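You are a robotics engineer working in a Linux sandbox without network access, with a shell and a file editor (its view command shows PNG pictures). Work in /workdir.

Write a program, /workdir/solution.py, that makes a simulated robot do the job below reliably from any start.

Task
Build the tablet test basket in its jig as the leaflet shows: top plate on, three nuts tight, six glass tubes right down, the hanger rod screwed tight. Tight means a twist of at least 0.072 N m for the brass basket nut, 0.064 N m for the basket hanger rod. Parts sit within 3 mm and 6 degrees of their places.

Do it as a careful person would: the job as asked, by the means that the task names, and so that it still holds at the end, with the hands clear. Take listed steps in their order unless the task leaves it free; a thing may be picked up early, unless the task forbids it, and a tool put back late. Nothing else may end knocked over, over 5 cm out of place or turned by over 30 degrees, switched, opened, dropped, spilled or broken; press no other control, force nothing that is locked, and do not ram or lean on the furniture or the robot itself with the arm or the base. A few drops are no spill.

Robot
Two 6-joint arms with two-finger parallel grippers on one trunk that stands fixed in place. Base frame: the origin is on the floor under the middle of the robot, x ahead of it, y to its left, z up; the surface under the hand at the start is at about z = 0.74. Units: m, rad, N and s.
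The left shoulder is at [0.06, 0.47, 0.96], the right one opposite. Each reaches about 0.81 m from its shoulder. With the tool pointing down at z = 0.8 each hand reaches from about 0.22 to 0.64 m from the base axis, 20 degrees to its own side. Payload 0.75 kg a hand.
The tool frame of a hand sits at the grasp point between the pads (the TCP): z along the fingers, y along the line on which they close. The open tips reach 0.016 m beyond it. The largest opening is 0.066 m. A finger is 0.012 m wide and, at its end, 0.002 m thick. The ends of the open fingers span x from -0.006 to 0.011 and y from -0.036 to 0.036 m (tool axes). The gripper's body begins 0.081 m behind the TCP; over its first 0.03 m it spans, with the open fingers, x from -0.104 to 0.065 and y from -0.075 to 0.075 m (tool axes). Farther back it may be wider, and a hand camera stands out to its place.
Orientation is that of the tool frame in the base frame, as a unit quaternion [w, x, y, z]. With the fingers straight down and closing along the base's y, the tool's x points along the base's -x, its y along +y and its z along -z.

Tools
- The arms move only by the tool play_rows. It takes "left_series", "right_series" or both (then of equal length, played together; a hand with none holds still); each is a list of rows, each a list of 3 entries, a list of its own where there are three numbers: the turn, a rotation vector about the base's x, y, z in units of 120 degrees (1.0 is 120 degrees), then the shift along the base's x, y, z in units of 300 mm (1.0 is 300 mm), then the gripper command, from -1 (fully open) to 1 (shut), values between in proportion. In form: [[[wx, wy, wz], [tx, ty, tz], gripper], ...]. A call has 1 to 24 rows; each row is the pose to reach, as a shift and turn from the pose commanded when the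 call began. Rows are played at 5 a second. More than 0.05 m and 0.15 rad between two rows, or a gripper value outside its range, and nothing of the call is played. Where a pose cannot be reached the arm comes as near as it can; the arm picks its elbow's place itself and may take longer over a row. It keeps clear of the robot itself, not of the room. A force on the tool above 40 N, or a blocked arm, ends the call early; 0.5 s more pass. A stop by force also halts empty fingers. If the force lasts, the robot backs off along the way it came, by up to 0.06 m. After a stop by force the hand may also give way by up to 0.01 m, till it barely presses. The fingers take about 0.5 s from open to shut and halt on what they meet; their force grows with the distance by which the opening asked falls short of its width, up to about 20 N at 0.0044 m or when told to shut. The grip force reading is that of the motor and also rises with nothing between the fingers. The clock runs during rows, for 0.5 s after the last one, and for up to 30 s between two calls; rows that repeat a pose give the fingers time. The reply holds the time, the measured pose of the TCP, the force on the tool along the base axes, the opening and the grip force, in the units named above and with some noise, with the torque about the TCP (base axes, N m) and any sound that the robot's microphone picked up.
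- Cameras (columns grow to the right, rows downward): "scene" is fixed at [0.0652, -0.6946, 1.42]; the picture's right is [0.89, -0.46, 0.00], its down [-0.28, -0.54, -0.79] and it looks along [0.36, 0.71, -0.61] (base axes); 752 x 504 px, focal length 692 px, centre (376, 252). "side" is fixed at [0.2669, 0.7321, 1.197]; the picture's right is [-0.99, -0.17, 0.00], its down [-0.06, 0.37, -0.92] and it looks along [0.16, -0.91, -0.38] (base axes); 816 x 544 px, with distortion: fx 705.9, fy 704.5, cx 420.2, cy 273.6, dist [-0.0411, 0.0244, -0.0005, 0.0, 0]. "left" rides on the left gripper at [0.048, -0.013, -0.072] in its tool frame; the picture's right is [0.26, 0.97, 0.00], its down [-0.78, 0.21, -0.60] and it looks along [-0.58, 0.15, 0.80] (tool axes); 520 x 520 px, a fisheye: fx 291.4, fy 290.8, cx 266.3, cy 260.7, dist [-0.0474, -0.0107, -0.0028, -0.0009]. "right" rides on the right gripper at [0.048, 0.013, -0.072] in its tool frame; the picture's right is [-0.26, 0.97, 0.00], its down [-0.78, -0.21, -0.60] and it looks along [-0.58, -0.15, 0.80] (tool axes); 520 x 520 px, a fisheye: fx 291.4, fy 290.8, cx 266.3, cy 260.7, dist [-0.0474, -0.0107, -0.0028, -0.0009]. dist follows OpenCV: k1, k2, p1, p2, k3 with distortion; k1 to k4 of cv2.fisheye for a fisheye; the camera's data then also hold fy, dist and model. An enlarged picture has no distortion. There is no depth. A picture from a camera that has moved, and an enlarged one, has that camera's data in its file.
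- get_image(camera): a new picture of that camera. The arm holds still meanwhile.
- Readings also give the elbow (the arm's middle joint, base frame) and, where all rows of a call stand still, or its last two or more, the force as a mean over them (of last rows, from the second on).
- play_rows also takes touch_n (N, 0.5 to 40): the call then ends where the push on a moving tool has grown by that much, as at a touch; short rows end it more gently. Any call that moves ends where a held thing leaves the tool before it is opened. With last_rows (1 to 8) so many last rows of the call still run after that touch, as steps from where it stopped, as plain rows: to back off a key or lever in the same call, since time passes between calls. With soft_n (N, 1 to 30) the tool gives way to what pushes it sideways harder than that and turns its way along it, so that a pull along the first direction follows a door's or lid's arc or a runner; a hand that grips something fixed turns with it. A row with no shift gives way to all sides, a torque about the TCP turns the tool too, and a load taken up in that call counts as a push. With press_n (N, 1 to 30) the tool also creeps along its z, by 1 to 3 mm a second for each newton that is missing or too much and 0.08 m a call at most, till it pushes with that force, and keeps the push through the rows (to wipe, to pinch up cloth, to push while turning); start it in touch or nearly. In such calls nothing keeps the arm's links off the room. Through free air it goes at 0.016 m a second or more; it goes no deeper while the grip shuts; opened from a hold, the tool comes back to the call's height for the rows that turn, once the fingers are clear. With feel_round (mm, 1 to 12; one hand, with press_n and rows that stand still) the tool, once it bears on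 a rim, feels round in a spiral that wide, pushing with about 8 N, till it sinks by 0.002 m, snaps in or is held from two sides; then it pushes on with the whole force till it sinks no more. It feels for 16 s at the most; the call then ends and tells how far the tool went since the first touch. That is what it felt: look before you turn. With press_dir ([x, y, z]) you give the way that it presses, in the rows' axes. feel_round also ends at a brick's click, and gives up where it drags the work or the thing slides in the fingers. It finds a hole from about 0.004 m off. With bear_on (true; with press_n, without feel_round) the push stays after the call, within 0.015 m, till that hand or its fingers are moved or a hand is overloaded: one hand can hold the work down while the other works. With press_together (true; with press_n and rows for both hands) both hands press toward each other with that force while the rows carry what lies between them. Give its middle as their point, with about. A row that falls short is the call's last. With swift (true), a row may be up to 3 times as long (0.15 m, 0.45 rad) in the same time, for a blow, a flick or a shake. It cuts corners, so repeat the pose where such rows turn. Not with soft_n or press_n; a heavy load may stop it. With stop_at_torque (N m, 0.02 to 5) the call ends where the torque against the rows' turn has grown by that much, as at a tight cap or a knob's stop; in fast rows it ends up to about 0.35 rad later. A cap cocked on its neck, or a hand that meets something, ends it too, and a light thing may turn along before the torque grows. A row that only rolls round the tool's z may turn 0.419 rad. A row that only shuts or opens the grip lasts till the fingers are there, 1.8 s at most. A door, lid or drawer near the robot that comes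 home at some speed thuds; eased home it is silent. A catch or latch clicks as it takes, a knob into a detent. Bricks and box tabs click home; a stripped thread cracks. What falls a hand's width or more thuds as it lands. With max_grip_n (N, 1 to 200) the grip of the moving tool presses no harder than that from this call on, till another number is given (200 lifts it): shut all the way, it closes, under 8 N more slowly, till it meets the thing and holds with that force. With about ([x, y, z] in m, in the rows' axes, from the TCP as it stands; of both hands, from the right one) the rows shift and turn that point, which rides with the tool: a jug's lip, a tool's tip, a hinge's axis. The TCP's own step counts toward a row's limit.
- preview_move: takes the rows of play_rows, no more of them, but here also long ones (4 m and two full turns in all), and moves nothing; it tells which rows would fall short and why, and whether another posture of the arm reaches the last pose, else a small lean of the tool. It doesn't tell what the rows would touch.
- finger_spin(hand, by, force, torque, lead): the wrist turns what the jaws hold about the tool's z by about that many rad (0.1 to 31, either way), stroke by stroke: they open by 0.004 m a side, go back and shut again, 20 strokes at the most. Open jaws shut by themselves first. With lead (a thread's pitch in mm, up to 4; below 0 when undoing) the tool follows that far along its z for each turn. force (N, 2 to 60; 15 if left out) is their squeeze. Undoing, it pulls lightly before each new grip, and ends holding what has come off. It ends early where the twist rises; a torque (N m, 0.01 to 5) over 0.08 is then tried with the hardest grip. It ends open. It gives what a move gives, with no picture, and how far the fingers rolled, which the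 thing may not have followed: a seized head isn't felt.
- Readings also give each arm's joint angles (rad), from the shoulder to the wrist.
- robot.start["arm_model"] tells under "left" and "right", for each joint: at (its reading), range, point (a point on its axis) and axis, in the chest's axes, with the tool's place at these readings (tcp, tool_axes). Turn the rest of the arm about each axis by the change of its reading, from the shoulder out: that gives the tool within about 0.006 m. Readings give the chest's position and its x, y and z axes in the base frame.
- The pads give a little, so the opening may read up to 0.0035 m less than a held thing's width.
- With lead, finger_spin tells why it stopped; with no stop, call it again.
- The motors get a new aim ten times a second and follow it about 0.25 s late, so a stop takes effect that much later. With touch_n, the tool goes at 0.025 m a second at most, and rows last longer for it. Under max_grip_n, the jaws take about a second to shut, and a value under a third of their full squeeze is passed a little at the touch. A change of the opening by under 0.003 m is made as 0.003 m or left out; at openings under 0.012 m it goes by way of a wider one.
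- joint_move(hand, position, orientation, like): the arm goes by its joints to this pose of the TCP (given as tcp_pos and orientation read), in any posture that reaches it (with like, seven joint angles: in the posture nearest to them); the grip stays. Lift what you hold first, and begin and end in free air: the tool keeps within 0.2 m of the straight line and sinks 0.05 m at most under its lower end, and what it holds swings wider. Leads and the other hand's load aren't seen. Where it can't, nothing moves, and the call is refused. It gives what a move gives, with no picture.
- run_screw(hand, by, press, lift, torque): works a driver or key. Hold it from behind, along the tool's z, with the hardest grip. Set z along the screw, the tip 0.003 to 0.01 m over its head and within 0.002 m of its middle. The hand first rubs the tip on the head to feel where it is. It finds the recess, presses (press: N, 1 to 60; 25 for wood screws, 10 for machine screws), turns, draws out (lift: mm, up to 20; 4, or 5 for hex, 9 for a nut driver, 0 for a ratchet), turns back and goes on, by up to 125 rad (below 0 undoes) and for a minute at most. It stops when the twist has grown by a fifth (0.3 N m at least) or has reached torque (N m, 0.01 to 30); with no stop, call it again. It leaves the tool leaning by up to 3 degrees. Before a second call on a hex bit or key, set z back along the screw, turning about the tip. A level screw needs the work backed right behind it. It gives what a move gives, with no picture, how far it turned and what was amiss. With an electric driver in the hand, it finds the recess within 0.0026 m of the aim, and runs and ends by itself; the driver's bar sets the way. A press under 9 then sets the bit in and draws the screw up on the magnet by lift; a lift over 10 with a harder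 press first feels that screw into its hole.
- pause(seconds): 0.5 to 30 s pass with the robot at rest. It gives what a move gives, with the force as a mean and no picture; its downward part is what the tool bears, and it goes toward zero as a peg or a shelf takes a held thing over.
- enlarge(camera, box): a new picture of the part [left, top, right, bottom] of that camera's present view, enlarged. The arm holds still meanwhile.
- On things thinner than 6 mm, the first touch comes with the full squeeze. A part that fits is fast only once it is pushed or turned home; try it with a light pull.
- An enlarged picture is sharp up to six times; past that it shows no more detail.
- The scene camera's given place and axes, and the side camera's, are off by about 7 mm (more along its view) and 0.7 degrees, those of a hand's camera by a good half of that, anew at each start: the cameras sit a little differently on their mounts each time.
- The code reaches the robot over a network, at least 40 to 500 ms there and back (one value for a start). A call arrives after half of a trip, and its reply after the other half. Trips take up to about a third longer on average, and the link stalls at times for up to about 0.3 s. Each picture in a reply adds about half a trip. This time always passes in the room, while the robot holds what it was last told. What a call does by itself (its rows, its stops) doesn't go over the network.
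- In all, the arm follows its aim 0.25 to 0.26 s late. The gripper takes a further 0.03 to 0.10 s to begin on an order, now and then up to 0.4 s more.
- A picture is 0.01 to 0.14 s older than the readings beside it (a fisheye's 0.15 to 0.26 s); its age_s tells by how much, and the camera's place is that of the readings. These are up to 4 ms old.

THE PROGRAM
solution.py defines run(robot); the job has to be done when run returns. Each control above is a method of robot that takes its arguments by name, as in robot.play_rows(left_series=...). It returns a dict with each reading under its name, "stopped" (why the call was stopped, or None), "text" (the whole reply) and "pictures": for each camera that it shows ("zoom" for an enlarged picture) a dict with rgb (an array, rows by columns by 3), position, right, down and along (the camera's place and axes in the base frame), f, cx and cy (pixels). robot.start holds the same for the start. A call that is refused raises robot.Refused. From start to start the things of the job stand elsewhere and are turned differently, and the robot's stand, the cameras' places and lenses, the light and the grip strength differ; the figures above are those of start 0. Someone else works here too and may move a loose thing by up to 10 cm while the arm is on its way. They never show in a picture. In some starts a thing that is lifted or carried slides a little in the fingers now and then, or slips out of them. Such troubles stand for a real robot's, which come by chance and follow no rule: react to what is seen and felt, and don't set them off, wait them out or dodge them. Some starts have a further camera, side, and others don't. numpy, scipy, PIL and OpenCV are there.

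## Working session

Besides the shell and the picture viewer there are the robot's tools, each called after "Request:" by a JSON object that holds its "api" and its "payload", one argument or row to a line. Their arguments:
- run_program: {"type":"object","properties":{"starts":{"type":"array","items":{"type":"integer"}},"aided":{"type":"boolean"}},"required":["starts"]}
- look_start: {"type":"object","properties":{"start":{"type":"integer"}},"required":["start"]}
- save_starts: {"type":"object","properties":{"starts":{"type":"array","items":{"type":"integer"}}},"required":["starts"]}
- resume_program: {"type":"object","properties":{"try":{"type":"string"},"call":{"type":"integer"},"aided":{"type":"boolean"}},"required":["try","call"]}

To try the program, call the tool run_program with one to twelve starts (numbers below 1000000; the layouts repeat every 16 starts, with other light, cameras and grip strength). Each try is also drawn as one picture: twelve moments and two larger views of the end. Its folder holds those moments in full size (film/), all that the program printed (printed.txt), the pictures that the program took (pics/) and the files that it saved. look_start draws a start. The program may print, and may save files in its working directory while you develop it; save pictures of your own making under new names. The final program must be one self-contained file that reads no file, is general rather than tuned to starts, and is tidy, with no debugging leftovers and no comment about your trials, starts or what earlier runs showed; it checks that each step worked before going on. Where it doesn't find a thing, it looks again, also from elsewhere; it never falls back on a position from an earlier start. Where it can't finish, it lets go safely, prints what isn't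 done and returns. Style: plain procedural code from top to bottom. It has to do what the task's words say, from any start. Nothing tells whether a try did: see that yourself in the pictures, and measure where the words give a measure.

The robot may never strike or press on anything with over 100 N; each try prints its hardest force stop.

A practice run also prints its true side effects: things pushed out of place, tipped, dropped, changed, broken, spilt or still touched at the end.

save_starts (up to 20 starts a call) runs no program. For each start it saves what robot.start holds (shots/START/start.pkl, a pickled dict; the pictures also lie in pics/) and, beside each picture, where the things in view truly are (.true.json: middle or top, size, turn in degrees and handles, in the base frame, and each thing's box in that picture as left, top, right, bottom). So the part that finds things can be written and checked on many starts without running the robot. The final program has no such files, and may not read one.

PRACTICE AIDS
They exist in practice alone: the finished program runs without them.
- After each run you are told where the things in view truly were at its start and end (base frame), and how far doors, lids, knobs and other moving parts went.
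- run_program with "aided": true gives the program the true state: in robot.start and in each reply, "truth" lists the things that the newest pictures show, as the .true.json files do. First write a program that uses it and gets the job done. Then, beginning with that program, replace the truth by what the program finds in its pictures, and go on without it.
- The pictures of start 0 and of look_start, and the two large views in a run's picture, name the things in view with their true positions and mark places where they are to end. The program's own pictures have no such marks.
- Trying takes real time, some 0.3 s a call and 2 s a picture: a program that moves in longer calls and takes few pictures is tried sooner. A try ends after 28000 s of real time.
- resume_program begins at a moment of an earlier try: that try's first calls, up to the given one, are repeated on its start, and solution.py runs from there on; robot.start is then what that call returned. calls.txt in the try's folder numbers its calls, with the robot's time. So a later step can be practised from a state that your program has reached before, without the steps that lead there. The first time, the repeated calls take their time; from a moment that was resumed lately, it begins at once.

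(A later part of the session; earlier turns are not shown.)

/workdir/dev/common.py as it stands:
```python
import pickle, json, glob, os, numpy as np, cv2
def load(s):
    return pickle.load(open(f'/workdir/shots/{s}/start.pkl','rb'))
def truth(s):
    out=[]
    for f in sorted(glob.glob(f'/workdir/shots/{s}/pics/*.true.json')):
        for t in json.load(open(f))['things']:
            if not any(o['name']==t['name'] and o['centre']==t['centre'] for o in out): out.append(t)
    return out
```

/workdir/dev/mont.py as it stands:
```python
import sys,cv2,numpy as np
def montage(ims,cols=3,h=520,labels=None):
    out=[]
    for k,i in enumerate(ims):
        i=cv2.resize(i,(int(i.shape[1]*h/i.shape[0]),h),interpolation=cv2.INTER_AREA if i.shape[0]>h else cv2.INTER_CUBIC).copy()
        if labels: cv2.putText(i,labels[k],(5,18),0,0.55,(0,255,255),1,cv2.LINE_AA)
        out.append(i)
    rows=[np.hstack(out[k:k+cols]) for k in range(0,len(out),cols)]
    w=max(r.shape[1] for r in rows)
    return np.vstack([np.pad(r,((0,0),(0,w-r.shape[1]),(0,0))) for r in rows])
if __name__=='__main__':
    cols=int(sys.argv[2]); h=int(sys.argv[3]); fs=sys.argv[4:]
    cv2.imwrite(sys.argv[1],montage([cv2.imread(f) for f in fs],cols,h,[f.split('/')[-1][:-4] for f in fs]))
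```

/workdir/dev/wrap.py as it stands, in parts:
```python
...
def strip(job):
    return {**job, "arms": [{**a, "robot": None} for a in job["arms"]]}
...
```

```bash
cd /workdir; cat runs/032_start109/dev.txt | cut -c1-200 | head -30; python3 - <<'EOF'
L=[l.split() for l in open('/workdir/runs/032_start109/calls.txt') if l.strip()]
c={'play_rows':'p','enlarge':'E','pause':'.','joint_move':'J'}
print(''.join(c.get(l[3],'?') for l in L))
EOF
echo; grep -vE "turn \(|regrip|SAVED|lower|settle" runs/032_start88/dev.txt | cut -c1-230
```

```text
[32 49s cpu3] calibrated left True 5
[210 364s cpu24] calibrated right False 3
[210 364s cpu24] END rss 164 MB
JJpp.Ep.Ep.EEEp.Ep.Ep.Ep.Ep.Ep.Eppp.Ep.Ep.EEEp.Ep.Ep.Ep.Ep.Ep.Ep.EEp.Ep.Ep.Ep.Ep.Ep.Ep.EEp.Ep.Ep.Ep.Ep.Ep.Ep.EEEEp.EEp.Ep.Ep.Ep.Ep.Ep.Ep.EEpp.Ep.Ep.Ep.Ep.Ep.Epp.EEp.Ep.Ep.Ep.Ep.Ep.Epp.EEEEp.EEp.Ep.Ep.Ep.Ep.Ep.E

[32 45s cpu3] calibrated left True 7
[63 89s cpu6] calibrated right True 7
[136 168s cpu13] survey ['j'] nut(428,188) tube(440,6) nut(452,282) nut(490,149) tube(404,-131) rod(550,263) tube(470,-186) tube(335,-61) tube(319,-163) tube(327,-112) plate(276,277)
[136 168s cpu13] PLAN plate left final tilt 0 cost 0.0 from [276. 277. 752.] to [394.  84. 818.] grip 10
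[139 179s cpu13]   find_again [-0.32 -0.61 -0.16 -0.05 -0.01 -0.06] ['0.76']
[142 184s cpu13]   fetch held w 12.6 g 32.9 F [-1.5  1.1  0.7]
[145 188s cpu14]     held True [ 0.03 -0.03  0.27 -0.24  0.55  0.21] ['0.81', '0.81']
[148 194s cpu14]     held True [ 0.04 -0.   -0.02 -0.07 -0.07  0.05] ['0.76', '0.76']
[148 194s cpu14]     seat (array([-0.11, -0.06, -0.25,  0.12, -0.04, -0.04]), 'part', array([-0.68, -0.31, 20.12, -0.06, -0.1 , -0.13])) ['0.59']
[152 200s cpu14]     snag 12 True
[153 201s cpu14]   enter True [([0.393, 0.079, 0.83], 30.0, 0)]
[157 205s cpu14]   inspect [-0.79 -0.07 -0.54 -0.18  0.14  0.06] ['0.54', '0.71', '0.26'] [([0.393, 0.079, 0.83], 30.0, 0)]
[157 205s cpu14] move_one True
[157 205s cpu16] PLAN nut left final tilt 0 cost 0.9 from [452. 282. 746.] to [373.  49. 824.] grip 5
[161 214s cpu16]   find_again [-1.   -1.11  0.24 -0.    0.    0.  ] ['0.54']
[164 219s cpu16]   fetch held w 13.9 g 33.1 F [-0.4 -0.4 -0.4]
[165 221s cpu16]   ! play_rows stopped in row 8 (left hand): the held thing left the tool; the commanded pose is now the measured one
[166 222s cpu16]   free_hand nut w 0.0
[168 225s cpu16] move_one False
[241 304s cpu23] survey ['j', 'p'] nut(490,148) tube(440,7) nut(428,188) tube(470,-185) tube(334,-61) tube(327,-112) tube(404,-130) rod(550,263) tube(319,-163) nut(517,249,lying)
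[241 304s cpu25] PLAN nut left final tilt 0 cost 1.1 from [490. 148. 749.] to [373.  49. 824.] grip 5
[245 320s cpu25]   find_again [-1.12  0.08  0.26  0.01 -0.   -0.  ] ['0.53']
[248 325s cpu25]   fetch held w 14.6 g 33.0 F [ 3.7 -4.1  0.1]
[251 329s cpu25]     held True [ 0.89 -0.41 -2.85  0.01  0.22  0.  ] ['0.53', '0.78']
[255 335s cpu25]     held True [-0.06 -0.01  0.05 -0.    0.15  0.  ] ['0.70', '0.47']
[255 335s cpu25]     seat (array([ 0.33,  0.04, -0.2 , -0.04, -0.16, -0.14]), 'part', array([-1.07, -0.53, 15.24,  0.09,  0.23, -0.17])) ['0.66']
[261 341s cpu25]     held True [-0.13  0.03  0.2  -0.02  0.04 -0.  ] ['0.75', '0.75']
[261 341s cpu26]     seat (array([ 0.53,  0.19, -0.07,  0.03, -0.01, -0.02]), 'part', array([-0.14,  0.13,  4.61,  0.03, -0.11,  0.02])) ['0.65']
[261 341s cpu26]   enter True [([0.372, 0.044, 0.835], -1.0, 0)]
[266 346s cpu26]   inspect [-0.39  0.24  1.15 -0.13 -0.05  0.  ] ['0.66', '0.63', '0.65'] [([0.372, 0.044, 0.835], -1.0, 0)]
[266 346s cpu26] move_one True
[266 346s cpu26] STROKES ('left', array([  0., 440., 170.]))
[292 431s cpu27]   ! play_rows stopped in row 3 (left hand): the torque grew by the amount asked; the commanded pose is now the measured one
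[295 436s cpu27]   ! play_rows stopped in row 3 (left hand): the torque grew by the amount asked; the commanded pose is now the measured one
[298 444s cpu27]   ! play_rows stopped in row 17 (left hand): the torque grew by the amount asked; the commanded pose is now the measured one
[304 449s cpu27]   inspect [ 0.23  0.22  0.97 -0.01  0.01  0.  ] ['0.62', '0.69', '0.71'] [([0.371, 0.045, 0.831], -33.0, 0)]
[304 449s cpu27] screw_down True [([0.371, 0.045, 0.831], -33.0, 0)]
[304 449s cpu28] PLAN nut left final tilt 0 cost 1.3 from [428. 188. 746.] to [373. 120. 824.] grip 5
[308 458s cpu28]   find_again [-0.85 -1.28 -0.27 -0.    0.01  0.  ] ['0.67']
[312 464s cpu28]   fetch held w 14.3 g 33.1 F [-0.4 -0.4  0. ]
[315 467s cpu28]     held True [ 0.04 -0.12  0.61 -0.07  0.08 -0.  ] ['0.62', '0.50']
[319 474s cpu28]     held True [ 0.02  0.09  0.33 -0.18  0.11 -0.  ] ['0.61', '0.61']
[319 474s cpu29]     seat (array([ 0.52,  0.09, -0.68, -0.07,  0.31, -0.25]), 'part', array([-1.99,  0.47, 16.34, -0.08, -0.11,  0.37])) ['0.57']
[325 480s cpu29]     held True [-0.22 -0.28  0.31  0.2  -0.11  0.  ] ['0.69', '0.70']
[325 480s cpu29]     seat (array([ 0.23,  0.49, -0.59, -0.24,  0.09, -0.2 ]), 'part', array([ 0.14, -0.21,  4.67,  0.21,  0.15,  0.01])) ['0.73']
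[325 480s cpu29]   enter True [([0.372, 0.116, 0.835], 134.0, 0)]
[330 485s cpu29]   inspect [ 0.31 -0.24  0.74 -0.16 -0.85  0.  ] ['0.67', '0.63', '0.56'] [([0.372, 0.116, 0.835], 134.0, 0)]
[330 485s cpu29] move_one True
[330 485s cpu29] STROKES ('left', array([  0., 440., 170.]))
[353 564s cpu30]   ! play_rows stopped in row 24 (left hand): the torque grew by the amount asked; the commanded pose is now the measured one
[356 570s cpu30]   ! play_rows stopped in row 3 (left hand): the torque grew by the amount asked; the commanded pose is now the measured one
[359 575s cpu30]   ! play_rows stopped in row 4 (left hand): the torque grew by the amount asked; the commanded pose is now the measured one
[365 580s cpu30]   inspect [-0.13  0.07  0.59 -0.25  0.59 -0.  ] ['0.60', '0.63', '0.57'] [([0.372, 0.116, 0.831], 103.0, 0)]
[365 580s cpu30] screw_down True [([0.372, 0.116, 0.831], 103.0, 0)]
[365 580s cpu33] PLAN nut NONE
[365 580s cpu33] PLAN nut NONE
[365 580s cpu36] PLAN nut NONE
[438 662s cpu41] survey ['j', 'p', 'n', 'n'] tube(469,-184) tube(404,-131) tube(441,7) nut(516,249,lying) tube(327,-112) rod(549,263) tube(335,-61) tube(320,-164)
[438 662s cpu44] PLAN nut NONE
[438 662s cpu45] PLAN nut NONE
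[438 662s cpu48] PLAN nut NONE
[511 752s cpu54] survey ['j', 'p', 'n', 'n'] tube(441,6) tube(404,-131) rod(550,263) tube(327,-112) tube(335,-61) nut(517,249,lying) tube(320,-163) tube(470,-184)
[511 752s cpu57] PLAN nut NONE
[511 752s cpu57] PLAN nut NONE
[511 752s cpu60] PLAN nut NONE
[585 845s cpu66] survey ['j', 'p', 'n', 'n'] tube(440,6) tube(335,-61) tube(469,-185) tube(327,-112) tube(319,-164) tube(404,-131) rod(550,264)
[585 845s cpu66] PLAN nut NONE
[659 930s cpu72] survey ['j', 'p', 'n', 'n'] tube(441,6) tube(404,-130) tube(327,-112) tube(334,-61) tube(470,-184) nut(517,249,lying) rod(550,263) tube(319,-163)
[659 930s cpu75] PLAN nut NONE
[659 930s cpu75] PLAN nut NONE
[659 930s cpu78] PLAN nut NONE
[733 1023s cpu84] survey ['j', 'p', 'n', 'n'] tube(440,6) tube(469,-185) tube(404,-130) tube(327,-112) rod(549,263) tube(334,-61) tube(319,-163) nut(517,249,lying)
[734 1030s cpu84] END rss 345 MB
```

```bash
cd /workdir; for s in 87 83 85 86 91 96 103 104 105 110; do echo == $s; grep -E "False|None|NONE|lost|slide|sound|REFUSED|left the tool|survey" runs/032_start$s/dev.txt | grep -v "turn (" | cut -c1-200; done; cat dev/lib.py; ls dev
```

```text
== 87
[142 175s cpu15] survey ['j'] tube(357,-388) nut(487,201) nut(472,72) nut(476,274) tube(316,-198) tube(530,-157) tube(379,-278) tube(356,-232) plate(356,114) tube(302,-258) rod(559,-17)
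== 83
[136 159s cpu13] survey ['j'] tube(535,4) nut(517,401) tube(599,-158) nut(551,270) tube(364,-24) plate(352,217) tube(305,-14) nut(446,351) tube(289,43) tube(296,-65) rod(586,327)
== 85
[136 150s cpu13] survey ['j'] tube(500,61) tube(487,-146) nut(469,416) nut(301,107) nut(404,296) plate(309,214) rod(479,190) tube(364,-204) tube(305,-211) tube(299,-160) tube(293,-108)
== 86
[133 164s cpu13] survey ['j'] tube(571,79) nut(617,292) tube(365,-46) tube(378,33) tube(626,-61) nut(461,354) nut(549,271) tube(488,-21) plate(370,326) tube(427,30) rod(553,352)
[149 195s cpu14]     settle False [ 1.65  0.57 -0.35]
== 91
[136 201s cpu13] survey ['j'] tube(489,44) tube(385,8) nut(544,260) nut(480,303) plate(309,228) nut(417,367) tube(319,57) tube(308,-72) tube(450,-115) rod(546,335) tube(453,-167)
[579 1128s cpu53]     settle False [ 1.45 -1.5   1.95]
== 96
[136 199s cpu25] survey ['j'] tube(551,-336) tube(419,-99) tube(329,-168) nut(585,81) nut(587,218) plate(371,103) tube(297,-72) tube(484,-273) nut(603,157) rod(543,147) tube(567,-230,lying)
[248 527s cpu34] PLAN nut NONE
[248 527s cpu40] PLAN nut left slide tilt 10 cost 7.8 from [543. 147. 790.] to [525. 177. 745.] grip 78
[258 561s cpu40] move_one False
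[331 656s cpu58] survey ['j', 'p', 'n'] tube(550,-336) tube(329,-168) nut(586,81) tube(297,-72) tube(419,-99) nut(604,157) tube(484,-273) rod(525,176) tube(567,-231,lying)
[406 898s cpu63] PLAN nut NONE
[406 898s cpu66] PLAN nut left slide tilt 10 cost 3.2 from [525. 176. 790.] to [512. 128. 745.] grip 78
[415 922s cpu66] move_one False
[488 1017s cpu83] survey ['j', 'p', 'n', 'n'] tube(550,-336) tube(419,-99) tube(329,-168) tube(297,-72) nut(603,157) tube(483,-272) rod(512,129) tube(567,-230,lying)
[565 1240s cpu91]   ! play_rows stopped in row 6 (right hand): the held thing left the tool; the commanded pose is now the measured one
[568 1245s cpu91] move_one False
[641 1341s cpu111] survey ['j', 'p', 'n', 'n', 'n'] tube(550,-336) tube(329,-168) tube(419,-99) tube(296,-71) tube(484,-272) rod(512,128) tube(567,-230,lying)
[822 1704s cpu137]     settle False [ 0.53 -0.88  3.01]
[845 1756s cpu147]   ! play_rows stopped in row 6 (right hand): the held thing left the tool; the commanded pose is now the measured one
[848 1760s cpu147] move_one False
[921 1854s cpu164] survey ['j', 'p', 'n', 'n', 'n', 't', 't', 't', 't', 't'] rod(513,128) tube(485,-190,lying)
[921 1854s cpu173] PLAN tube NONE
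[921 1854s cpu173] PLAN tube NONE
== 103
[136 197s cpu13] survey ['j'] tube(358,-388) tube(528,-156) nut(487,201) nut(471,72) nut(476,274) plate(356,114) tube(379,-278) tube(356,-231) tube(316,-198) tube(302,-258) rod(558,-16)
[380 800s cpu31]     settle False [-1.04 -0.96 -1.46]
== 104
[136 161s cpu14] survey ['j'] tube(441,6) tube(470,-185) nut(453,281) plate(277,277) tube(405,-131) nut(490,149) tube(327,-113) tube(335,-61) nut(427,188) rod(550,263) tube(320,-164)
[429 733s cpu43]     settle False [ 1.62 -1.15 -0.56]
== 105
[136 167s cpu22] survey ['j'] tube(378,-205) nut(598,94) nut(616,139) plate(356,132) tube(540,-271) tube(562,-227) tube(483,-216) rod(595,242) tube(500,-179) nut(485,330) tube(491,-114,lying)
[163 228s cpu26]   find_again None ['0.00']
[163 228s cpu26]   fetch lost w 26.6 g 0.0 F [-1.8 -0.2 -0.1]
[163 228s cpu26]   free_hand None w 26.6
[165 231s cpu26] move_one False
[238 309s cpu46] survey ['j', 'p'] nut(418,303) tube(378,-205) nut(598,94) nut(616,139) tube(562,-227) tube(540,-271) tube(500,-179) tube(482,-216) rod(594,243) tube(492,-113,lying)
[256 358s cpu48]     settle False [-1.33  0.73 -2.21]
[260 361s cpu48]   enter False [([0.536, 0.027, 0.841], 72.0, 1)]
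[431 841s cpu55]     settle False [-0.39  1.92 -1.8 ]
== 110
[136 155s cpu25] survey ['j'] nut(399,139) nut(467,228) tube(536,-45) tube(642,-176) plate(361,264) tube(386,-164) tube(340,-120) nut(488,385) tube(437,-119) rod(573,282) tube(321,-247,lying)
[225 401s cpu30]   ! play_rows stopped in row 8 (left hand): the held thing left the tool; the commanded pose is now the measured one
[401 781s cpu43]     settle False [ 0.79 -0.25 -3.66]
[579 1082s cpu81]   find_again None ['0.14']
[579 1082s cpu81]   fetch lost w 36.5 g 0.1 F [-0.1  0.4 -0.8]
[579 1082s cpu81]   free_hand None w 36.5
[581 1085s cpu81] move_one False
[654 1154s cpu99] survey ['j', 'p', 'n', 'n', 'n', 't', 't', 't', 't', 't'] rod(574,281) tube(340,76,lying)
[705 1259s cpu110]     snag 7 False
[705 1259s cpu110]   enter False [([0.468, 0.066, 0.804], -138.0, 2)]
import glob,pickle,time,sys,json
exec(''.join(open(f).read() for f in sorted(glob.glob('/workdir/src/*.py'))))
from mont import montage
import common
np.set_printoptions(precision=2,suppress=True,linewidth=200)
def six(T,at=None):
    p=T[:3,3] if at is None else apply(T,at)-at
    return np.r_[p*1e3,np.degrees(rotvec(T))]
def prep(rgb,side=None): return cv2.GaussianBlur(cv2.resize(np.sqrt(rgb.astype(np.float32)/255),(side or len(rgb),)*2,interpolation=cv2.INTER_AREA),(0,0),0.7)
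def views_of(run):
    log,views=pickle.load(open(f'/workdir/runs/{run}/log.pkl','rb'))
    fs=sorted(glob.glob(f'/workdir/runs/{run}/pics/*_zoom.png'),key=lambda f:int(f.split('/')[-1].split('_')[0]))
    for v,f in zip(views[::-1],fs[::-1]): v['file']=f
    return log,views
def load_view(v):
    v={**v,'image':prep(cv2.imread(v['file'])[:,:,::-1],v.get('side')),'slopes':{}}

    v['clear']=clear_of_fingers(v,v['mount'],v['image'].shape[:2]); return v
def true_things(s,jig):
    T=common.truth(s%16); F=[t for t in T if t['name']=='basket frame'][0]['centre']; M=jig['pose']@shift(-F[0],-F[1],-0.756)
    K={'basket top plate':'plate','glass basket tube':'tube','brass basket nut':'nut','basket hanger rod':'rod','hanger stand':'stand'}
    return [(K[t['name']],apply(M,t['centre']),t['tilt'],t['yaw']) for t in T if t['name'] in K]
def job_of(run,name): return pickle.load(open(f'/workdir/runs/{run}/job_{name}.pkl','rb'))[1]
def draw(view,edges=None,k=2,im=None,col=(0,0,255),r=18):
    if im is None: im=cv2.resize((255*np.clip(view['image'][:,:,::-1],0,1)**1.5).astype('uint8'),None,fx=k,fy=k,interpolation=cv2.INTER_CUBIC)
    if edges is not None and len(edges):
        for p in pixels(view,edges[:,0]):
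            if np.abs(p).max()<5000: cv2.circle(im,(int(((p[0]+0.5)*k-0.5)*16),int(((p[1]+0.5)*k-0.5)*16)),r,col,-1,cv2.LINE_AA,4)
    return im
a.png
an1.py
an2.py
an3.py
an4.py
an5.py
an6.py
ar.py
ar2.py
ar3.py
b.png
b1.py
b2.py
b3.py
build.py
c.png
common.py
d.png
e1.py
e2.py
ex1.py
ex2.py
ex3.py
f1.py
f2.py
f3.py
f4.py
f5.py
f6.py
f7.py
f8.py
f9.py
fin.pkl
final_031.py
fr.py
full.py
g1.py
g2.py
g3.py
h1.py
k0.py
kin.py
l1.py
l2.py
l3.py
l4.py
l5.py
l6.py
l7.py
l8.py
lib.py
m.png
m1.py
m12.png
m2.png
m2.py
m3.py
m5.png
m7.png
mont.py
n1.py
n2.py
n3.py
n4.py
n5.py
o1.py
o2.py
o3.py
o4.py
o5.py
o6.py
o7.py
ov.py
p1.py
p2.py
p3.py
p4.py
p5.py
p6.py
p7.py
p8.py
poses.pkl
q1.py
q2.py
r1.py
r2.py
r3.py
s1.py
sab.py
sab2.py
scenes0.png
scenes1.png
scenes2.png
scenes3.png
sm.py
t.py
t1.py
tr.py
v0.py
v1.py
wrap.py
x0.py
x1.py
```

```bash
cd /workdir; ls; ls dev src runs | head -150; wc -l src/*; cat runs/032_start109/dev.txt | head -80
```

```text
dev
pics
runs
shots
solution.py
src
start0
dev:
a.png
an1.py
an2.py
an3.py
an4.py
an5.py
an6.py
ar.py
ar2.py
ar3.py
b.png
b1.py
b2.py
b3.py
build.py
c.png
common.py
d.png
e1.py
e2.py
ex1.py
ex2.py
ex3.py
f1.py
f2.py
f3.py
f4.py
f5.py
f6.py
f7.py
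f8.py
f9.py
fin.pkl
final_031.py
fr.py
full.py
g1.py
g2.py
g3.py
h1.py
k0.py
kin.py
l1.py
l2.py
l3.py
l4.py
l5.py
l6.py
l7.py
l8.py
lib.py
m.png
m1.py
m12.png
m2.png
m2.py
m3.py
m5.png
m7.png
mont.py
n1.py
n2.py
n3.py
n4.py
n5.py
o1.py
o2.py
o3.py
o4.py
o5.py
o6.py
o7.py
ov.py
p1.py
p2.py
p3.py
p4.py
p5.py
p6.py
p7.py
p8.py
poses.pkl
q1.py
q2.py
r1.py
r2.py
r3.py
s1.py
sab.py
sab2.py
scenes0.png
scenes1.png
scenes2.png
scenes3.png
sm.py
t.py
t1.py
tr.py
v0.py
v1.py
wrap.py
x0.py
x1.py

runs:
002_start0
003_start0
004_start0
005_start12
005_start5
005_start7
006_start5
007_start1
007_start11
007_start4
007_start7
008_start0
008_start1
008_start4
008_start5
009_start5
010_start5
011_start5
012_start0
012_start1
012_start10
012_start13
012_start6
012_start9
013_start0
013_start1
013_start5
014_start5
015_start5
016_start5
017_start5
018_start5
019_start12
019_start13
019_start3
019_start5
019_start6
019_start7
020_start3
020_start7
021_start3
022_start0
022_start1
022_start10
  149 src/a_head.py
  137 src/b_arm.py
  306 src/c_see.py
  171 src/d_room.py
  237 src/e_find.py
  374 src/f_plan.py
  240 src/g_hand.py
  114 src/h_screw.py
   83 src/i_run.py
 1811 total
[32 49s cpu3] calibrated left True 5
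[210 364s cpu24] calibrated right False 3
[210 364s cpu24] END rss 164 MB
```

```bash
cd /workdir; cat src/a_head.py src/b_arm.py src/c_see.py
```

```text
"""Build the tablet test basket in its jig: top plate, three nuts, six tubes, hanger rod.

Poses are 4 x 4 matrices in metres. The "room" frame is level, with the table at TABLE.
Both arms are calibrated against the jig with their own cameras, and every part is found
again right before it is taken and measured in the fingers before it is set down.
"""
import cv2
import numpy as np
from scipy.optimize import least_squares
from scipy.spatial.transform import Rotation

cv2.setNumThreads(1)

# ---------------------------------------------------------------- the robot

HANDS = ("left", "right")
SIDE = {"left": 1.0, "right": -1.0}
UPPER_ARM = np.array([0.05955, 0.0, 0.3])
FOREARM = 0.3
HAND_LENGTH = 0.19974
JOINT_LOW = np.array([-3.0, -1.75, 0.5, -2.9, 0.25, -2.95])
JOINT_HIGH = np.array([3.0, 1.17, 3.0, 2.9, 2.15, 2.95])
TIP = 0.016
FULL_OPENING = 0.066
UP = np.array([0.0, 0.0, 1.0])

# ---------------------------------------------------------------- the parts
# Each part has its origin in the middle of its foot and z along its axis; the jig's origin is in its top face.

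TABLE = 0.74
JIG_HALF, JIG_TOP = 0.062, 0.016
FLOOR, SHOULDER, STUD_TOP = 0.0032, 0.062, 0.0745
POSTS = [0.041 * np.array([np.cos(a), np.sin(a)]) for a in np.radians([0, 120, 240])]
SOCKETS = [0.0285 * np.array([np.cos(a), np.sin(a)]) for a in np.radians([30, 90, 150, 210, 270, 330])]
PLATE_TOP, BOSS_TOP, BOSS_STUD_TOP = 0.0065, 0.0183, 0.024
NUT_TOP = 0.013
TUBE_RADIUS, TUBE_TOP = 0.0124, 0.0775
SLEEVE_TOP, KNOB_FOOT, ROD_TOP = 0.010, 0.074, 0.090
STAND_RADIUS = 0.026


# ---------------------------------------------------------------- geometry

def rot(vector):
    return cv2.Rodrigues(np.asarray(vector, float))[0]


def rot_y(angle):
    c, s = np.cos(angle), np.sin(angle)
    return np.array([[c, 0, s], [0, 1, 0], [-s, 0, c]])


def rot_z(angle):
    c, s = np.cos(angle), np.sin(angle)
    return np.array([[c, -s, 0], [s, c, 0], [0, 0, 1]])


def rotvec(matrix):
    return Rotation.from_matrix(matrix[:3, :3]).as_rotvec()


def pose(turn=None, place=(0, 0, 0)):
    result = np.eye(4)
    result[:3, 3] = place
    if turn is not None:
        result[:3, :3] = turn
    return result


def shift(x=0.0, y=0.0, z=0.0):
    return pose(None, (x, y, z))


def nudge(six):
    return pose(rot(six[:3]), six[3:6])


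def inverse(frame):
    return pose(frame[:3, :3].T, -frame[:3, :3].T @ frame[:3, 3])


def apply(frame, points):
    return np.asarray(points) @ frame[:3, :3].T + frame[:3, 3]


def length(vector):
    return float(np.linalg.norm(vector))


def lattice(xs, ys, zs):
    return np.stack(np.meshgrid(xs, ys, zs), -1).reshape(-1, 3)


def unit(vector):
    return vector / (np.linalg.norm(vector, axis=-1, keepdims=True) + 1e-12)


def heading(vector):
    return float(np.arctan2(vector[1], vector[0]))


def levelled(frame, z):
    return pose(rot_z(heading(frame[:, 0])), [*frame[:2, 3], z])


def wrap(angle, period=2 * np.pi):
    return (angle + period / 2) % period - period / 2


def swing(a, b):
    """The smallest rotation that takes direction a to direction b."""
    axis = np.cross(unit(a), unit(b))
    return rot(unit(axis) * np.arctan2(length(axis), unit(a) @ unit(b)))


def aim(yaw, tilt=0.0):
    """Fingers down, then leaning by tilt so that they point toward yaw, away from the camera."""
    return rot_z(yaw) @ rot_y(-tilt) @ np.diag([-1.0, 1.0, -1.0])


def between(a, b, share):
    turn = rot(rotvec(b[:3, :3] @ a[:3, :3].T) * share)
    return pose(turn @ a[:3, :3], a[:3, 3] + (b[:3, 3] - a[:3, 3]) * share)


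# ---------------------------------------------------------------- kinematics

def shoulder(hand):
    return np.array([0.06, 0.47 * SIDE[hand], 0.96])


def forward(hand, q):
    turn = rot_z(q[0]) @ rot_y(q[1])
    elbow = shoulder(hand) + turn @ UPPER_ARM
    turn = turn @ rot_y(q[2])
    wrist = elbow + FOREARM * turn[:, 2]
    turn = turn @ rot_z(q[3]) @ rot_y(q[4]) @ rot_z(q[5])
    return pose(turn, wrist + HAND_LENGTH * turn[:, 2])


def backward(hand, tool):
    """Joint angles with the elbow up; a pose beyond reach gives the straight arm."""
    wrist = tool[:3, 3] - HAND_LENGTH * tool[:3, 2] - shoulder(hand)
    upper, crook = length(UPPER_ARM), np.arctan2(UPPER_ARM[0], UPPER_ARM[2])
    bend = np.arccos(np.clip((wrist @ wrist - upper ** 2 - FOREARM ** 2) / (2 * upper * FOREARM), -1, 1))
    lean = np.arctan2(length(wrist[:2]), wrist[2]) - np.arctan2(FOREARM * np.sin(bend), upper + FOREARM * np.cos(bend))
    rest = (rot_z(heading(wrist)) @ rot_y(lean + bend)).T @ tool[:3, :3]
    return np.array([heading(wrist), lean - crook, bend + crook, np.arctan2(rest[1, 2], rest[0, 2]),
                     np.arccos(np.clip(rest[2, 2], -1, 1)), np.arctan2(rest[2, 1], -rest[2, 0])])


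# An arm's "error" holds six joint offsets, the shift of its base, and the turn and shift of its tool.

def located(arm, q=None):
    """Where the tool truly is in the room when the joints read q."""
    q = arm["q"] if q is None else q
    return shift(*arm["error"][6:9]) @ forward(arm["hand"], q + arm["error"][:6]) @ nudge(arm["error"][9:])


def joints_for(arm, tool):
    as_read = shift(*-arm["error"][6:9]) @ tool @ inverse(nudge(arm["error"][9:]))
    return backward(arm["hand"], as_read) - arm["error"][:6]


def within_reach(q):
    return bool((q > JOINT_LOW).all() and (q < JOINT_HIGH).all())


def lag(q, way):
    """How far the soft joints trail their command, from weight and from friction against their way."""
    forearm = rot_y(q[1] + q[2])
    tool = forearm @ rot_z(q[3]) @ rot_y(q[4])
    out = FOREARM * forearm[0, 2] + 0.07 * tool[0, 2]
    load = 1.6 * (rot_y(q[1]) @ UPPER_ARM)[0] + out
    pull = np.array([-tool[1, 2], tool[0, 2], 0.0])
    sag = np.array([0, 7.5 + 27 * load, 26 * out, 12 * pull @ forearm[:, 2], 16 * pull @ tool[:, 1], 0])
    drag = np.array([2.7, 3.5 + 27 * load, 9, 2.3, 2.5, 3.2])
    return (sag - way * drag) / 1000


# ---------------------------------------------------------------- moving

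def new_arm(robot, hand):
    picture = robot.start["pictures"][hand]
    arm = {"robot": robot, "hand": hand, "error": np.zeros(15), "grip": -1.0, "fixes": [], "held": None,
           "lens": (picture["f"], np.array([picture["cx"], picture["cy"]]), np.array(picture["rgb"].shape[1::-1]))}
    take_reading(arm, robot.start)
    arm["mount"] = inverse(located(arm)) @ camera_pose(picture)
    return arm


def take_reading(arm, reply):
    hand = arm["hand"]
    turn = Rotation.from_quat(np.roll(reply[hand + "_orientation"], -1)).as_matrix()
    arm["q"] = backward(hand, pose(turn, reply[hand + "_tcp_pos"]))
    arm["width"] = reply[hand + "_width"]
    arm["force"] = np.array(reply[hand + "_wrist_force"])
    arm["torque"] = np.array(reply[hand + "_torque"])
    arm["rested"] = False


def come_to_rest(arm):
    """Pictures are older than the readings, so the arm has to stand still a little before one is taken."""
    if not arm["rested"]:
        take_reading(arm, arm["robot"].pause(seconds=0.5))
        arm["rested"] = True


def jump(arm, q):
    """Go by the joints to q. Afterwards the commanded pose is known again."""
    arm["command"] = q - lag(q, 0)
    tool = forward(arm["hand"], arm["command"])
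    turn = np.roll(Rotation.from_matrix(tool[:3, :3]).as_quat(), 1).tolist()
    try:
        take_reading(arm, arm["robot"].joint_move(hand=arm["hand"], position=tool[:3, 3].tolist(), orientation=turn))
    except arm["robot"].Refused:
        arm["command"] = arm["q"]


def play(arm, steps, **options):
    """Play (joint command, grip) steps as rows. False if the robot stopped early."""
    hand, rows, last, pace = arm["hand"], [], arm["command"], 3.3 if options.get("swift") else 1
    for command, grip in steps:
        a, b = forward(hand, last), forward(hand, command)
        count = int(max(length(b[:3, 3] - a[:3, 3]) / 0.04, length(rotvec(b @ inverse(a))) / 0.13) / pace) + 1
        rows += [(last + (command - last) * (i + 1) / count, grip) for i in range(count)]
        last = command
    for first in range(0, len(rows), 24):
        origin, series = forward(hand, arm["command"]), []
        for command, grip in rows[first:first + 24]:
            tool = forward(hand, command)
            series.append([(rotvec(tool @ inverse(origin)) / np.radians(120)).tolist(),
                           ((tool[:3, 3] - origin[:3, 3]) / 0.3).tolist(), float(grip)])
        try:
            reply = arm["robot"].play_rows(**{hand + "_series": series}, **options)
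        except arm["robot"].Refused:
            arm["stopped"] = "refused"
            return False
        take_reading(arm, reply)
        arm["command"], arm["grip"] = command, grip
        if reply["stopped"] or "out of reach" in reply["text"]:
            arm["stopped"] = reply["stopped"] or "out of reach"
            jump(arm, arm["q"])
            return False
    return True


def commands_for(arm, path):
    """Joint commands that pull the soft joints along the path, wait for them, and then just bear their weight."""
    commands, way, last = [], np.zeros(6), arm["q"]
    for q in path + path[-1:]:
        moving = np.abs(q - last) > 0.001
        way, last = np.where(moving, np.sign(q - last), way), np.where(moving, q, last)
        commands.append(q - lag(q, way))
    return commands + [path[-1] - lag(path[-1], 0)]


def follow(arm, path, grip=None):
    """Go along a path of joint angles. What a free arm misses its end by is made up for in the next moves."""
    if not play(arm, [(command, arm["grip"] if grip is None else grip) for command in commands_for(arm, path)]):
        return False
    if abs(arm["force"][2]) < 3 and length((located(arm) - located(arm, path[-1]))[:3, 3]) < 0.006:
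        arm["command"] = arm["command"] + 0.2 * (arm["q"] - path[-1])
    return True


def straight(arm, start, goal, step):
    count = int(max(length(goal[:3, 3] - start[:3, 3]) / step, length(rotvec(goal @ inverse(start))) / 0.1)) + 1
    return [joints_for(arm, between(start, goal, (i + 1) / count)) for i in range(count)]


def by_joints(start, goal):
    count = int(np.abs((goal - start) * [1.6, 1.6, 1.2, 1, 1, 1]).max() / 0.11) + 1
    return [start + (goal - start) * (i + 1) / count for i in range(count)]


def glide(arm, goal, step=0.006):
    return follow(arm, straight(arm, located(arm), goal, step))


def grip_for(opening):
    return float(np.clip(1 - 2 * opening / FULL_OPENING, -1, 1))


def set_fingers(arm, opening):
    return play(arm, [(arm["command"], grip_for(opening))] * 2)


# ---------------------------------------------------------------- pictures

def camera_pose(picture):
    u, _, v = np.linalg.svd(np.array([picture["right"], picture["down"], picture["along"]]).T)
    return pose(u @ v, picture["position"])


def pixels(view, points):
    local = apply(inverse(view["camera"]), points)
    return local[..., :2] * (view["focal"] / np.maximum(local[..., 2:], 1e-4)) + view["centre"]


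def sample(image, spots):
    return cv2.remap(image, np.clip(spots, -9, 9999).astype(np.float32), None, cv2.INTER_LINEAR)


def clear_of_fingers(view, mount, size, margin=0.001):
    """A mask of the picture without its border and without the fingers."""
    mask = np.pad(np.ones(np.array(size) - 8, np.uint8), 4)
    for side in (1, -1):
        corners = [(x, side * (view["width"] / 2 + y), TIP + margin - back) for back in (0, 0.075)
                   for x in (-0.0014 - margin - 0.355 * back, 0.0084 + margin + 0.25 * back)
                   for y in (0.06 * back - margin, 0.002 + margin + 0.55 * back)]
        spots = pixels({**view, "camera": mount}, np.array(corners)).clip(-20000, 20000)
        cv2.fillConvexPoly(mask, cv2.convexHull(spots.astype(np.int32)), 0)
    return mask


def snap(arm, box, sharpest=np.inf):
    """An enlarged picture of the hand's camera, at most of that focal length, with the posture it was taken in."""
    come_to_rest(arm)
    picture = arm["robot"].enlarge(camera=arm["hand"], box=[int(side) for side in box])["pictures"]["zoom"]
    side = int(len(picture["rgb"]) * min(sharpest / picture["f"], 1))
    scale = side / len(picture["rgb"])
    image = cv2.resize(np.sqrt(picture["rgb"].astype(np.float32) / 255), (side, side), interpolation=cv2.INTER_AREA)
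    view = {"image": cv2.GaussianBlur(image, (0, 0), 0.7), "slopes": {},
            "focal": scale * picture["f"], "centre": scale * np.array([picture["cx"], picture["cy"]]) - 0.5,
            "camera": located(arm) @ arm["mount"], "q": arm["q"], "width": arm["width"]}
    return {**view, "clear": clear_of_fingers(view, arm["mount"], (side, side))}


def look_at(arm, centre, radius):
    """A picture that just holds the ball round centre."""
    focal, axis, size = arm["lens"]
    local = apply(inverse(located(arm) @ arm["mount"]), centre)
    angle = np.arctan2(length(local[:2]), local[2])
    half = np.clip(focal * radius / length(local), 45, 150)
    spot = np.clip(axis + focal * angle * (1 - 0.05 * angle ** 2) * unit(local[:2]), half + 30, size - half - 30)
    corner, half = np.round(spot - half), round(half)
    return snap(arm, [*corner, *(corner + 2 * half)], 5000 * length(local))


def in_sight(view, points):
    return sample(view["clear"], pixels(view, points)[None])[0] > 0


# ---------------------------------------------------------------- outlines
# An outline is an array of edge points: place, tangent, and the way to the brighter side (zero if unknown).

def circle(eye, radius, z, centre=(0, 0), count=24, arc=(0, 180), bright=0):
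    """arc is in degrees from the side that faces the eye; bright is 1 outside and -1 inside."""
    half = np.radians(arc[0] + (np.arange(count // 2) + 0.5) / (count // 2) * (arc[1] - arc[0]))
    angles = heading(eye[:2] - centre) + np.r_[half, -half]
    out = np.stack([np.cos(angles), np.sin(angles), 0 * angles], 1)
    return np.stack([[*centre, z] + radius * out, out[:, [1, 0, 2]] * [-1, 1, 0], bright * out], 1)


def segment(start, end, count, bright=(0, 0, 0)):
    start, end = np.array(start, float), np.array(end, float)
    places = start + (np.arange(count)[:, None] + 0.5) / count * (end - start)
    return np.stack([places, 0 * places + unit(end - start), 0 * places + bright], 1)


def flanks(eye, radius, low, high, centre=(0, 0), count=8, bright=0):
    """The two sides of a cylinder as the eye sees them."""
    spread = np.arccos(min(radius / (length(eye[:2] - centre) + 1e-9), 1))
    lines = []
    for angle in heading(eye[:2] - centre) + np.array([spread, -spread]):
        out = np.array([np.cos(angle), np.sin(angle), 0])
        lines.append(segment([*centre, low] + radius * out, [*centre, high] + radius * out, count, bright * out))
    return np.vstack(lines)


def finger_edges(eye, width):
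    lines = []
    for side in (1, -1):
        y = side * width / 2
        lines.append(segment((0.0084, y + side * 0.002, TIP), (0.01449, y + side * 0.01505, TIP - 0.03), 14))
        if side * eye[1] < width / 2 - 0.002:
            lines.append(segment((-0.0014, y, TIP), (-0.0227, y + side * 0.00588, TIP - 0.06), 20))
            lines.append(segment((0.0006, y, TIP), (0.0064, y, TIP), 5))
    return np.vstack(lines)


def jig_edges(eye):
    lines = [circle(eye, 0.0489, 0.010, count=60, arc=(70, 180), bright=1),
             circle(eye, 0.0489, 0.003, count=36, arc=(0, 75), bright=1)]
    for quarter in range(4):
        out, along = rot_z(quarter * np.pi / 2)[:, :2].T * JIG_HALF
        lines.append(segment(out - along, out + along, 24, -unit(out)))
        if eye @ unit(out) > JIG_HALF + 0.01:
            for end in (1, -1):
                lines.append(segment(out + end * along - JIG_TOP * UP, out + 0.3 * end * along - JIG_TOP * UP, 8))
    for post in POSTS:
        lines += [flanks(eye, 0.0045, 0.010, SHOULDER, post, 12), circle(eye, 0.0045, SHOULDER, post, 12),
                  flanks(eye, 0.00185, SHOULDER + 0.003, STUD_TOP - 0.001, post, 6)]
    for socket in SOCKETS:
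        lines += [circle(eye, 0.01375, 0.010, socket, 20), circle(eye, 0.013, FLOOR, socket, 8, (120, 180))]
    return np.vstack(lines)


def plate_edges(eye):
    lines = [circle(eye, 0.049, PLATE_TOP, count=50, arc=(70, 180), bright=1),
             circle(eye, 0.049, 0, count=36, arc=(0, 80), bright=1),
             circle(eye, 0.007, BOSS_TOP, count=20, bright=-1)]
    for socket in SOCKETS:
        lines += [circle(eye, 0.0136, PLATE_TOP, socket, 24), circle(eye, 0.013, 0, socket, 12, (110, 180))]
    return np.vstack(lines + [circle(eye, 0.0033, PLATE_TOP, post, 12) for post in POSTS])


def nut_edges(eye):
    top = eye[2] > 0.0065
    return np.vstack([circle(eye, 0.0076, NUT_TOP, count=40), flanks(eye, 0.0076, 0.004, NUT_TOP - 0.001),
                      circle(eye, 0.0076, 0.003, count=40), circle(eye, 0.0064, 0, count=30),
                      circle(eye, 0.00225, NUT_TOP if top else 0, count=16, bright=1)])


def rod_edges(eye):
    return np.vstack([circle(eye, 0.0109, ROD_TOP, count=40), circle(eye, 0.0109, KNOB_FOOT, count=40),
                      flanks(eye, 0.0109, KNOB_FOOT + 0.001, ROD_TOP - 0.001),
                      flanks(eye, 0.004, 0.02, KNOB_FOOT, count=20),
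                      circle(eye, 0.007, 0, count=14, arc=(0, 90)), circle(eye, 0.007, SLEEVE_TOP, arc=(0, 130))])


def tube_edges(eye):
    """Both faces of the wall, and both borders of the two white rims."""
    lines = [flanks(eye, radius, 0.004, TUBE_TOP - 0.004, count=12) for radius in (TUBE_RADIUS, 0.0106)]
    for z in (0.0006, TUBE_TOP - 0.0006):
        places, tangents, _ = np.moveaxis(circle(eye, 0.01155, z), 1, 0)
        across = unit(np.cross(tangents, eye - places))
        lines += [np.stack([places + side * 0.0012 * across, tangents, -side * across], 1) for side in (1, -1)]
    return np.vstack(lines)


EDGES = {"jig": jig_edges, "plate": plate_edges, "nut": nut_edges, "rod": rod_edges, "tube": tube_edges}

# The opaque cylinders of each kind: centre, radius, bottom, top, centres of tube holes.
DRUMS = {"jig": [((0, 0), 0.0489, 0, 0.010, SOCKETS)] + [(post, 0.0045, 0.010, SHOULDER, ()) for post in POSTS],
         "plate": [((0, 0), 0.049, 0, PLATE_TOP, SOCKETS), ((0, 0), 0.007, PLATE_TOP, BOSS_TOP, ())],
         "nut": [((0, 0), 0.0076, 0.003, NUT_TOP, ()), ((0, 0), 0.0064, 0, 0.003, ())],
         "rod": [((0, 0), 0.0109, KNOB_FOOT, ROD_TOP, ()), ((0, 0), 0.004, 0, KNOB_FOOT, ()),
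                 ((0, 0), 0.007, 0, SLEEVE_TOP, ())],
         "tube": [], "fitted tube": [((0, 0), 0.0143, 0, TUBE_TOP, ())]}


def hidden(thing, eye, points, margin=0.0002):
    to_thing = inverse(thing["pose"])
    points = apply(to_thing, points)
    rays = apply(to_thing, eye) - points + 1e-9
    result = np.zeros(len(points), bool)
    for centre, radius, bottom, top, holes in DRUMS[thing["kind"]]:
        ends = np.sort((np.array([[bottom + margin], [top - margin]]) - points[:, 2]) / rays[:, 2], 0).clip(0, 1)
        flat = points[:, :2] - centre
        nearest = np.clip(-(flat * rays[:, :2]).sum(1) / (rays[:, :2] ** 2).sum(1), *ends)
        hit = (ends[0] < ends[1]) & (((flat + nearest[:, None] * rays[:, :2]) ** 2).sum(1) < (radius - margin) ** 2)
        for hole in holes:
            hit &= (((flat + ends[..., None] * rays[:, :2] - hole) ** 2).sum(2) > 0.0139 ** 2).any(0)
        result |= hit
    return result


def carried(frame, edges):
    return edges @ frame[:3, :3].T + np.outer([1, 0, 0], frame[:3, 3])


def moved(things, move):
    return [{**thing, "pose": move @ thing["pose"]} for thing in things]


def outline(view, things, others=()):
    """The edges of the things that the view should show."""
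    eye = view["camera"][:3, 3]
    edges = np.vstack([carried(thing["pose"], EDGES[thing["kind"]](apply(inverse(thing["pose"]), eye)))
                       for thing in things])
    edges = edges[in_sight(view, edges[:, 0])]
    for thing in [*things, *others]:
        edges = edges[~hidden(thing, eye, edges[:, 0])]
    return edges


# ---------------------------------------------------------------- matching outlines to pictures

def edge_pixels(view, edges):
    """Pixel, unit normal toward the brighter side, and whether that side is known."""
    spots = pixels(view, edges[:, 0])
    normals = unit(pixels(view, edges[:, 0] + 1e-4 * edges[:, 1]) - spots)[:, ::-1] * [1, -1]
    lean = ((pixels(view, edges[:, 0] + 1e-4 * edges[:, 2]) - spots) * normals).sum(1)
    return spots, np.where(lean[:, None] < 0, -normals, normals), np.abs(lean) > 1e-4


def doubled(normals):
    return np.stack([normals[:, 0] ** 2 - normals[:, 1] ** 2, 2 * normals[:, 0] * normals[:, 1]], 1)


def nearest_edges(view, spots, normals, signed, reach):
    """Offset along each normal to the best edge in the picture, and its contrast if it runs the right way."""
    offsets = np.arange(-np.ceil(reach) - 1, np.ceil(reach) + 1.01, 0.5)
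    lines = spots[:, None] + offsets[:, None] * normals[:, None]
    aside = (normals[:, ::-1] * [1, -1])[:, None]
    profile = sum(sample(view["image"], lines + k * aside) for k in (-1.2, 0, 1.2)) / 3
    change = profile[:, 2:] - profile[:, :-2]
    contrast = np.linalg.norm(change, axis=2) * ~(signed[:, None] & (change.sum(2) < 0))
    before, here, after = contrast[:, :-2], contrast[:, 1:-1], contrast[:, 2:]
    merit = np.sqrt(here) * ((here >= before) & (here > after)) * np.exp(-(offsets[2:-2] / reach) ** 2)
    best = np.arange(len(spots)), merit.argmax(1)
    bend = np.minimum(before[best] - 2 * here[best] + after[best], -1e-9)
    gap = offsets[2:-2][best[1]] + np.clip(0.25 * (before[best] - after[best]) / bend, -0.5, 0.5)
    slopes = unit(sample(slope_field(view, 0.5), (spots + gap[:, None] * normals)[None])[0])
    return gap, here[best] * (merit[best] > 0) * ((slopes * doubled(normals)).sum(1) > 0.75)


def fit(views, shape, pivot, spread, reach):
    """The rigid move that lays shape(view, move) on the pictures' edges, and the share of edges that match.

    spread is how far the move may turn about and shift along the axes of the pivot; reach is the first search range.
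    """
    six, spread = np.zeros(6), np.array(spread, float) + 1e-7
    for share in (1, 0.7, 0.45, 0.28, 0.15, 0, 0):
        now = pivot @ nudge(six)
        rows, gaps, weights = [np.zeros((0, 6))], [[]], [[]]
        widest = 2.0
        for view in views:
            edges = shape(view, now @ inverse(pivot))
            if len(edges) < 8:
                continue
            spots, normals, signed = edge_pixels(view, edges)
            slopes = np.stack([((pixels(view, edges[:, 0] + 1e-5 * axis) - spots) * normals).sum(1) / 1e-5
                               for axis in pivot[:3, :3].T], 1)
            width = max(share * reach * np.median(np.linalg.norm(slopes, axis=1)), 2.0)
            gap, contrast = nearest_edges(view, spots, normals, signed, width)
            levers = (edges[:, 0] - now[:3, 3]) @ pivot[:3, :3]
            rows.append(np.hstack([np.cross(levers, slopes), slopes]) * spread)
            gaps.append(gap)
            weights.append(np.clip((contrast - 0.008) / 0.04, 0, 1))
            widest = max(widest, width)
        rows, gaps, weights = np.vstack(rows), np.concatenate(gaps), np.concatenate(weights)
        step = np.zeros(6)
        for stage in range(6):
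            scale = max(widest * 0.6 * 0.7 ** stage, 0.6)
            trust = weights / (1 + ((gaps - rows @ step) / scale) ** 2) ** 2 / (4 * scale ** 2)
            step = np.linalg.solve(rows.T @ (trust[:, None] * rows) + np.eye(6), rows.T @ (trust * gaps) - six / spread)
        six = six + step * spread
    matched = (np.abs(gaps - rows @ step) < 0.9) * np.minimum(3 * weights, 1)
    return pivot @ nudge(six) @ inverse(pivot), matched.sum() / max(len(matched), 30)


def slope_field(view, blur):
    """Direction of the picture's edges as a doubled angle, at full length from a modest contrast on."""
    blur = max(round(blur * 2) / 2, 0.5)
    if blur not in view["slopes"]:
        view["slopes"][blur] = doubled_slopes(cv2.GaussianBlur(view["image"], (0, 0), blur), 0.05 / (1 + blur))
    return view["slopes"][blur]


def doubled_slopes(image, full):
    across, down = cv2.Sobel(image, -1, 1, 0, scale=1 / 8), cv2.Sobel(image, -1, 0, 1, scale=1 / 8)
    field = np.dstack([(across * across - down * down).sum(2), (2 * across * down).sum(2)])
    power = np.linalg.norm(field, axis=2, keepdims=True)
    return field / (power + full ** 2)


def search(views, shape, pivot, turns, span, step):
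    """The shape's best move among the turns about the pivot, each with all shifts within span along its x and y."""
    ticks, best = np.arange(-round(span / step), round(span / step) + 1) * step, (-np.inf, None)
    shifts = np.stack(np.meshgrid(ticks, ticks), -1).reshape(-1, 2) @ pivot[:3, :2].T
    for turn in turns:
        move = pivot @ turn @ inverse(pivot)
        total, count = np.zeros(len(shifts)), 0
        for view in views:
            edges = shape(view, move)
            edges = edges[::len(edges) // 150 + 1]
            if len(edges) < 8:
                continue
            wanted = doubled(edge_pixels(view, edges)[1])
            blur = 0.45 * step * view["focal"] / length(edges[:, 0].mean(0) - view["camera"][:3, 3])
            shown = sample(slope_field(view, blur), pixels(view, shifts[:, None] + edges[:, 0]))
            total += np.einsum("spk,pk->s", shown, wanted)
            count += len(edges)
        total /= max(count, 30)
        if total.max() > best[0]:
            best = (total.max(), shift(*shifts[total.argmax()]) @ move)
    return best[1]


def scan(views, things, others, turns, span, step, pivot=None):
    """Search for things as one body."""
    pivot = pose(None, things[0]["pose"][:3, 3]) if pivot is None else pivot
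    return search(views, lambda view, move: outline(view, moved(things, move), others), pivot, turns, span, step)


def match(views, things, others, spread, reach, pivot=None):
    """Fit things as one body. Returns its move and the share of its edges that match."""
    pivot = things[0]["pose"] if pivot is None else pivot
    return fit(views, lambda view, move: outline(view, moved(things, move), others), pivot, spread, reach)
```

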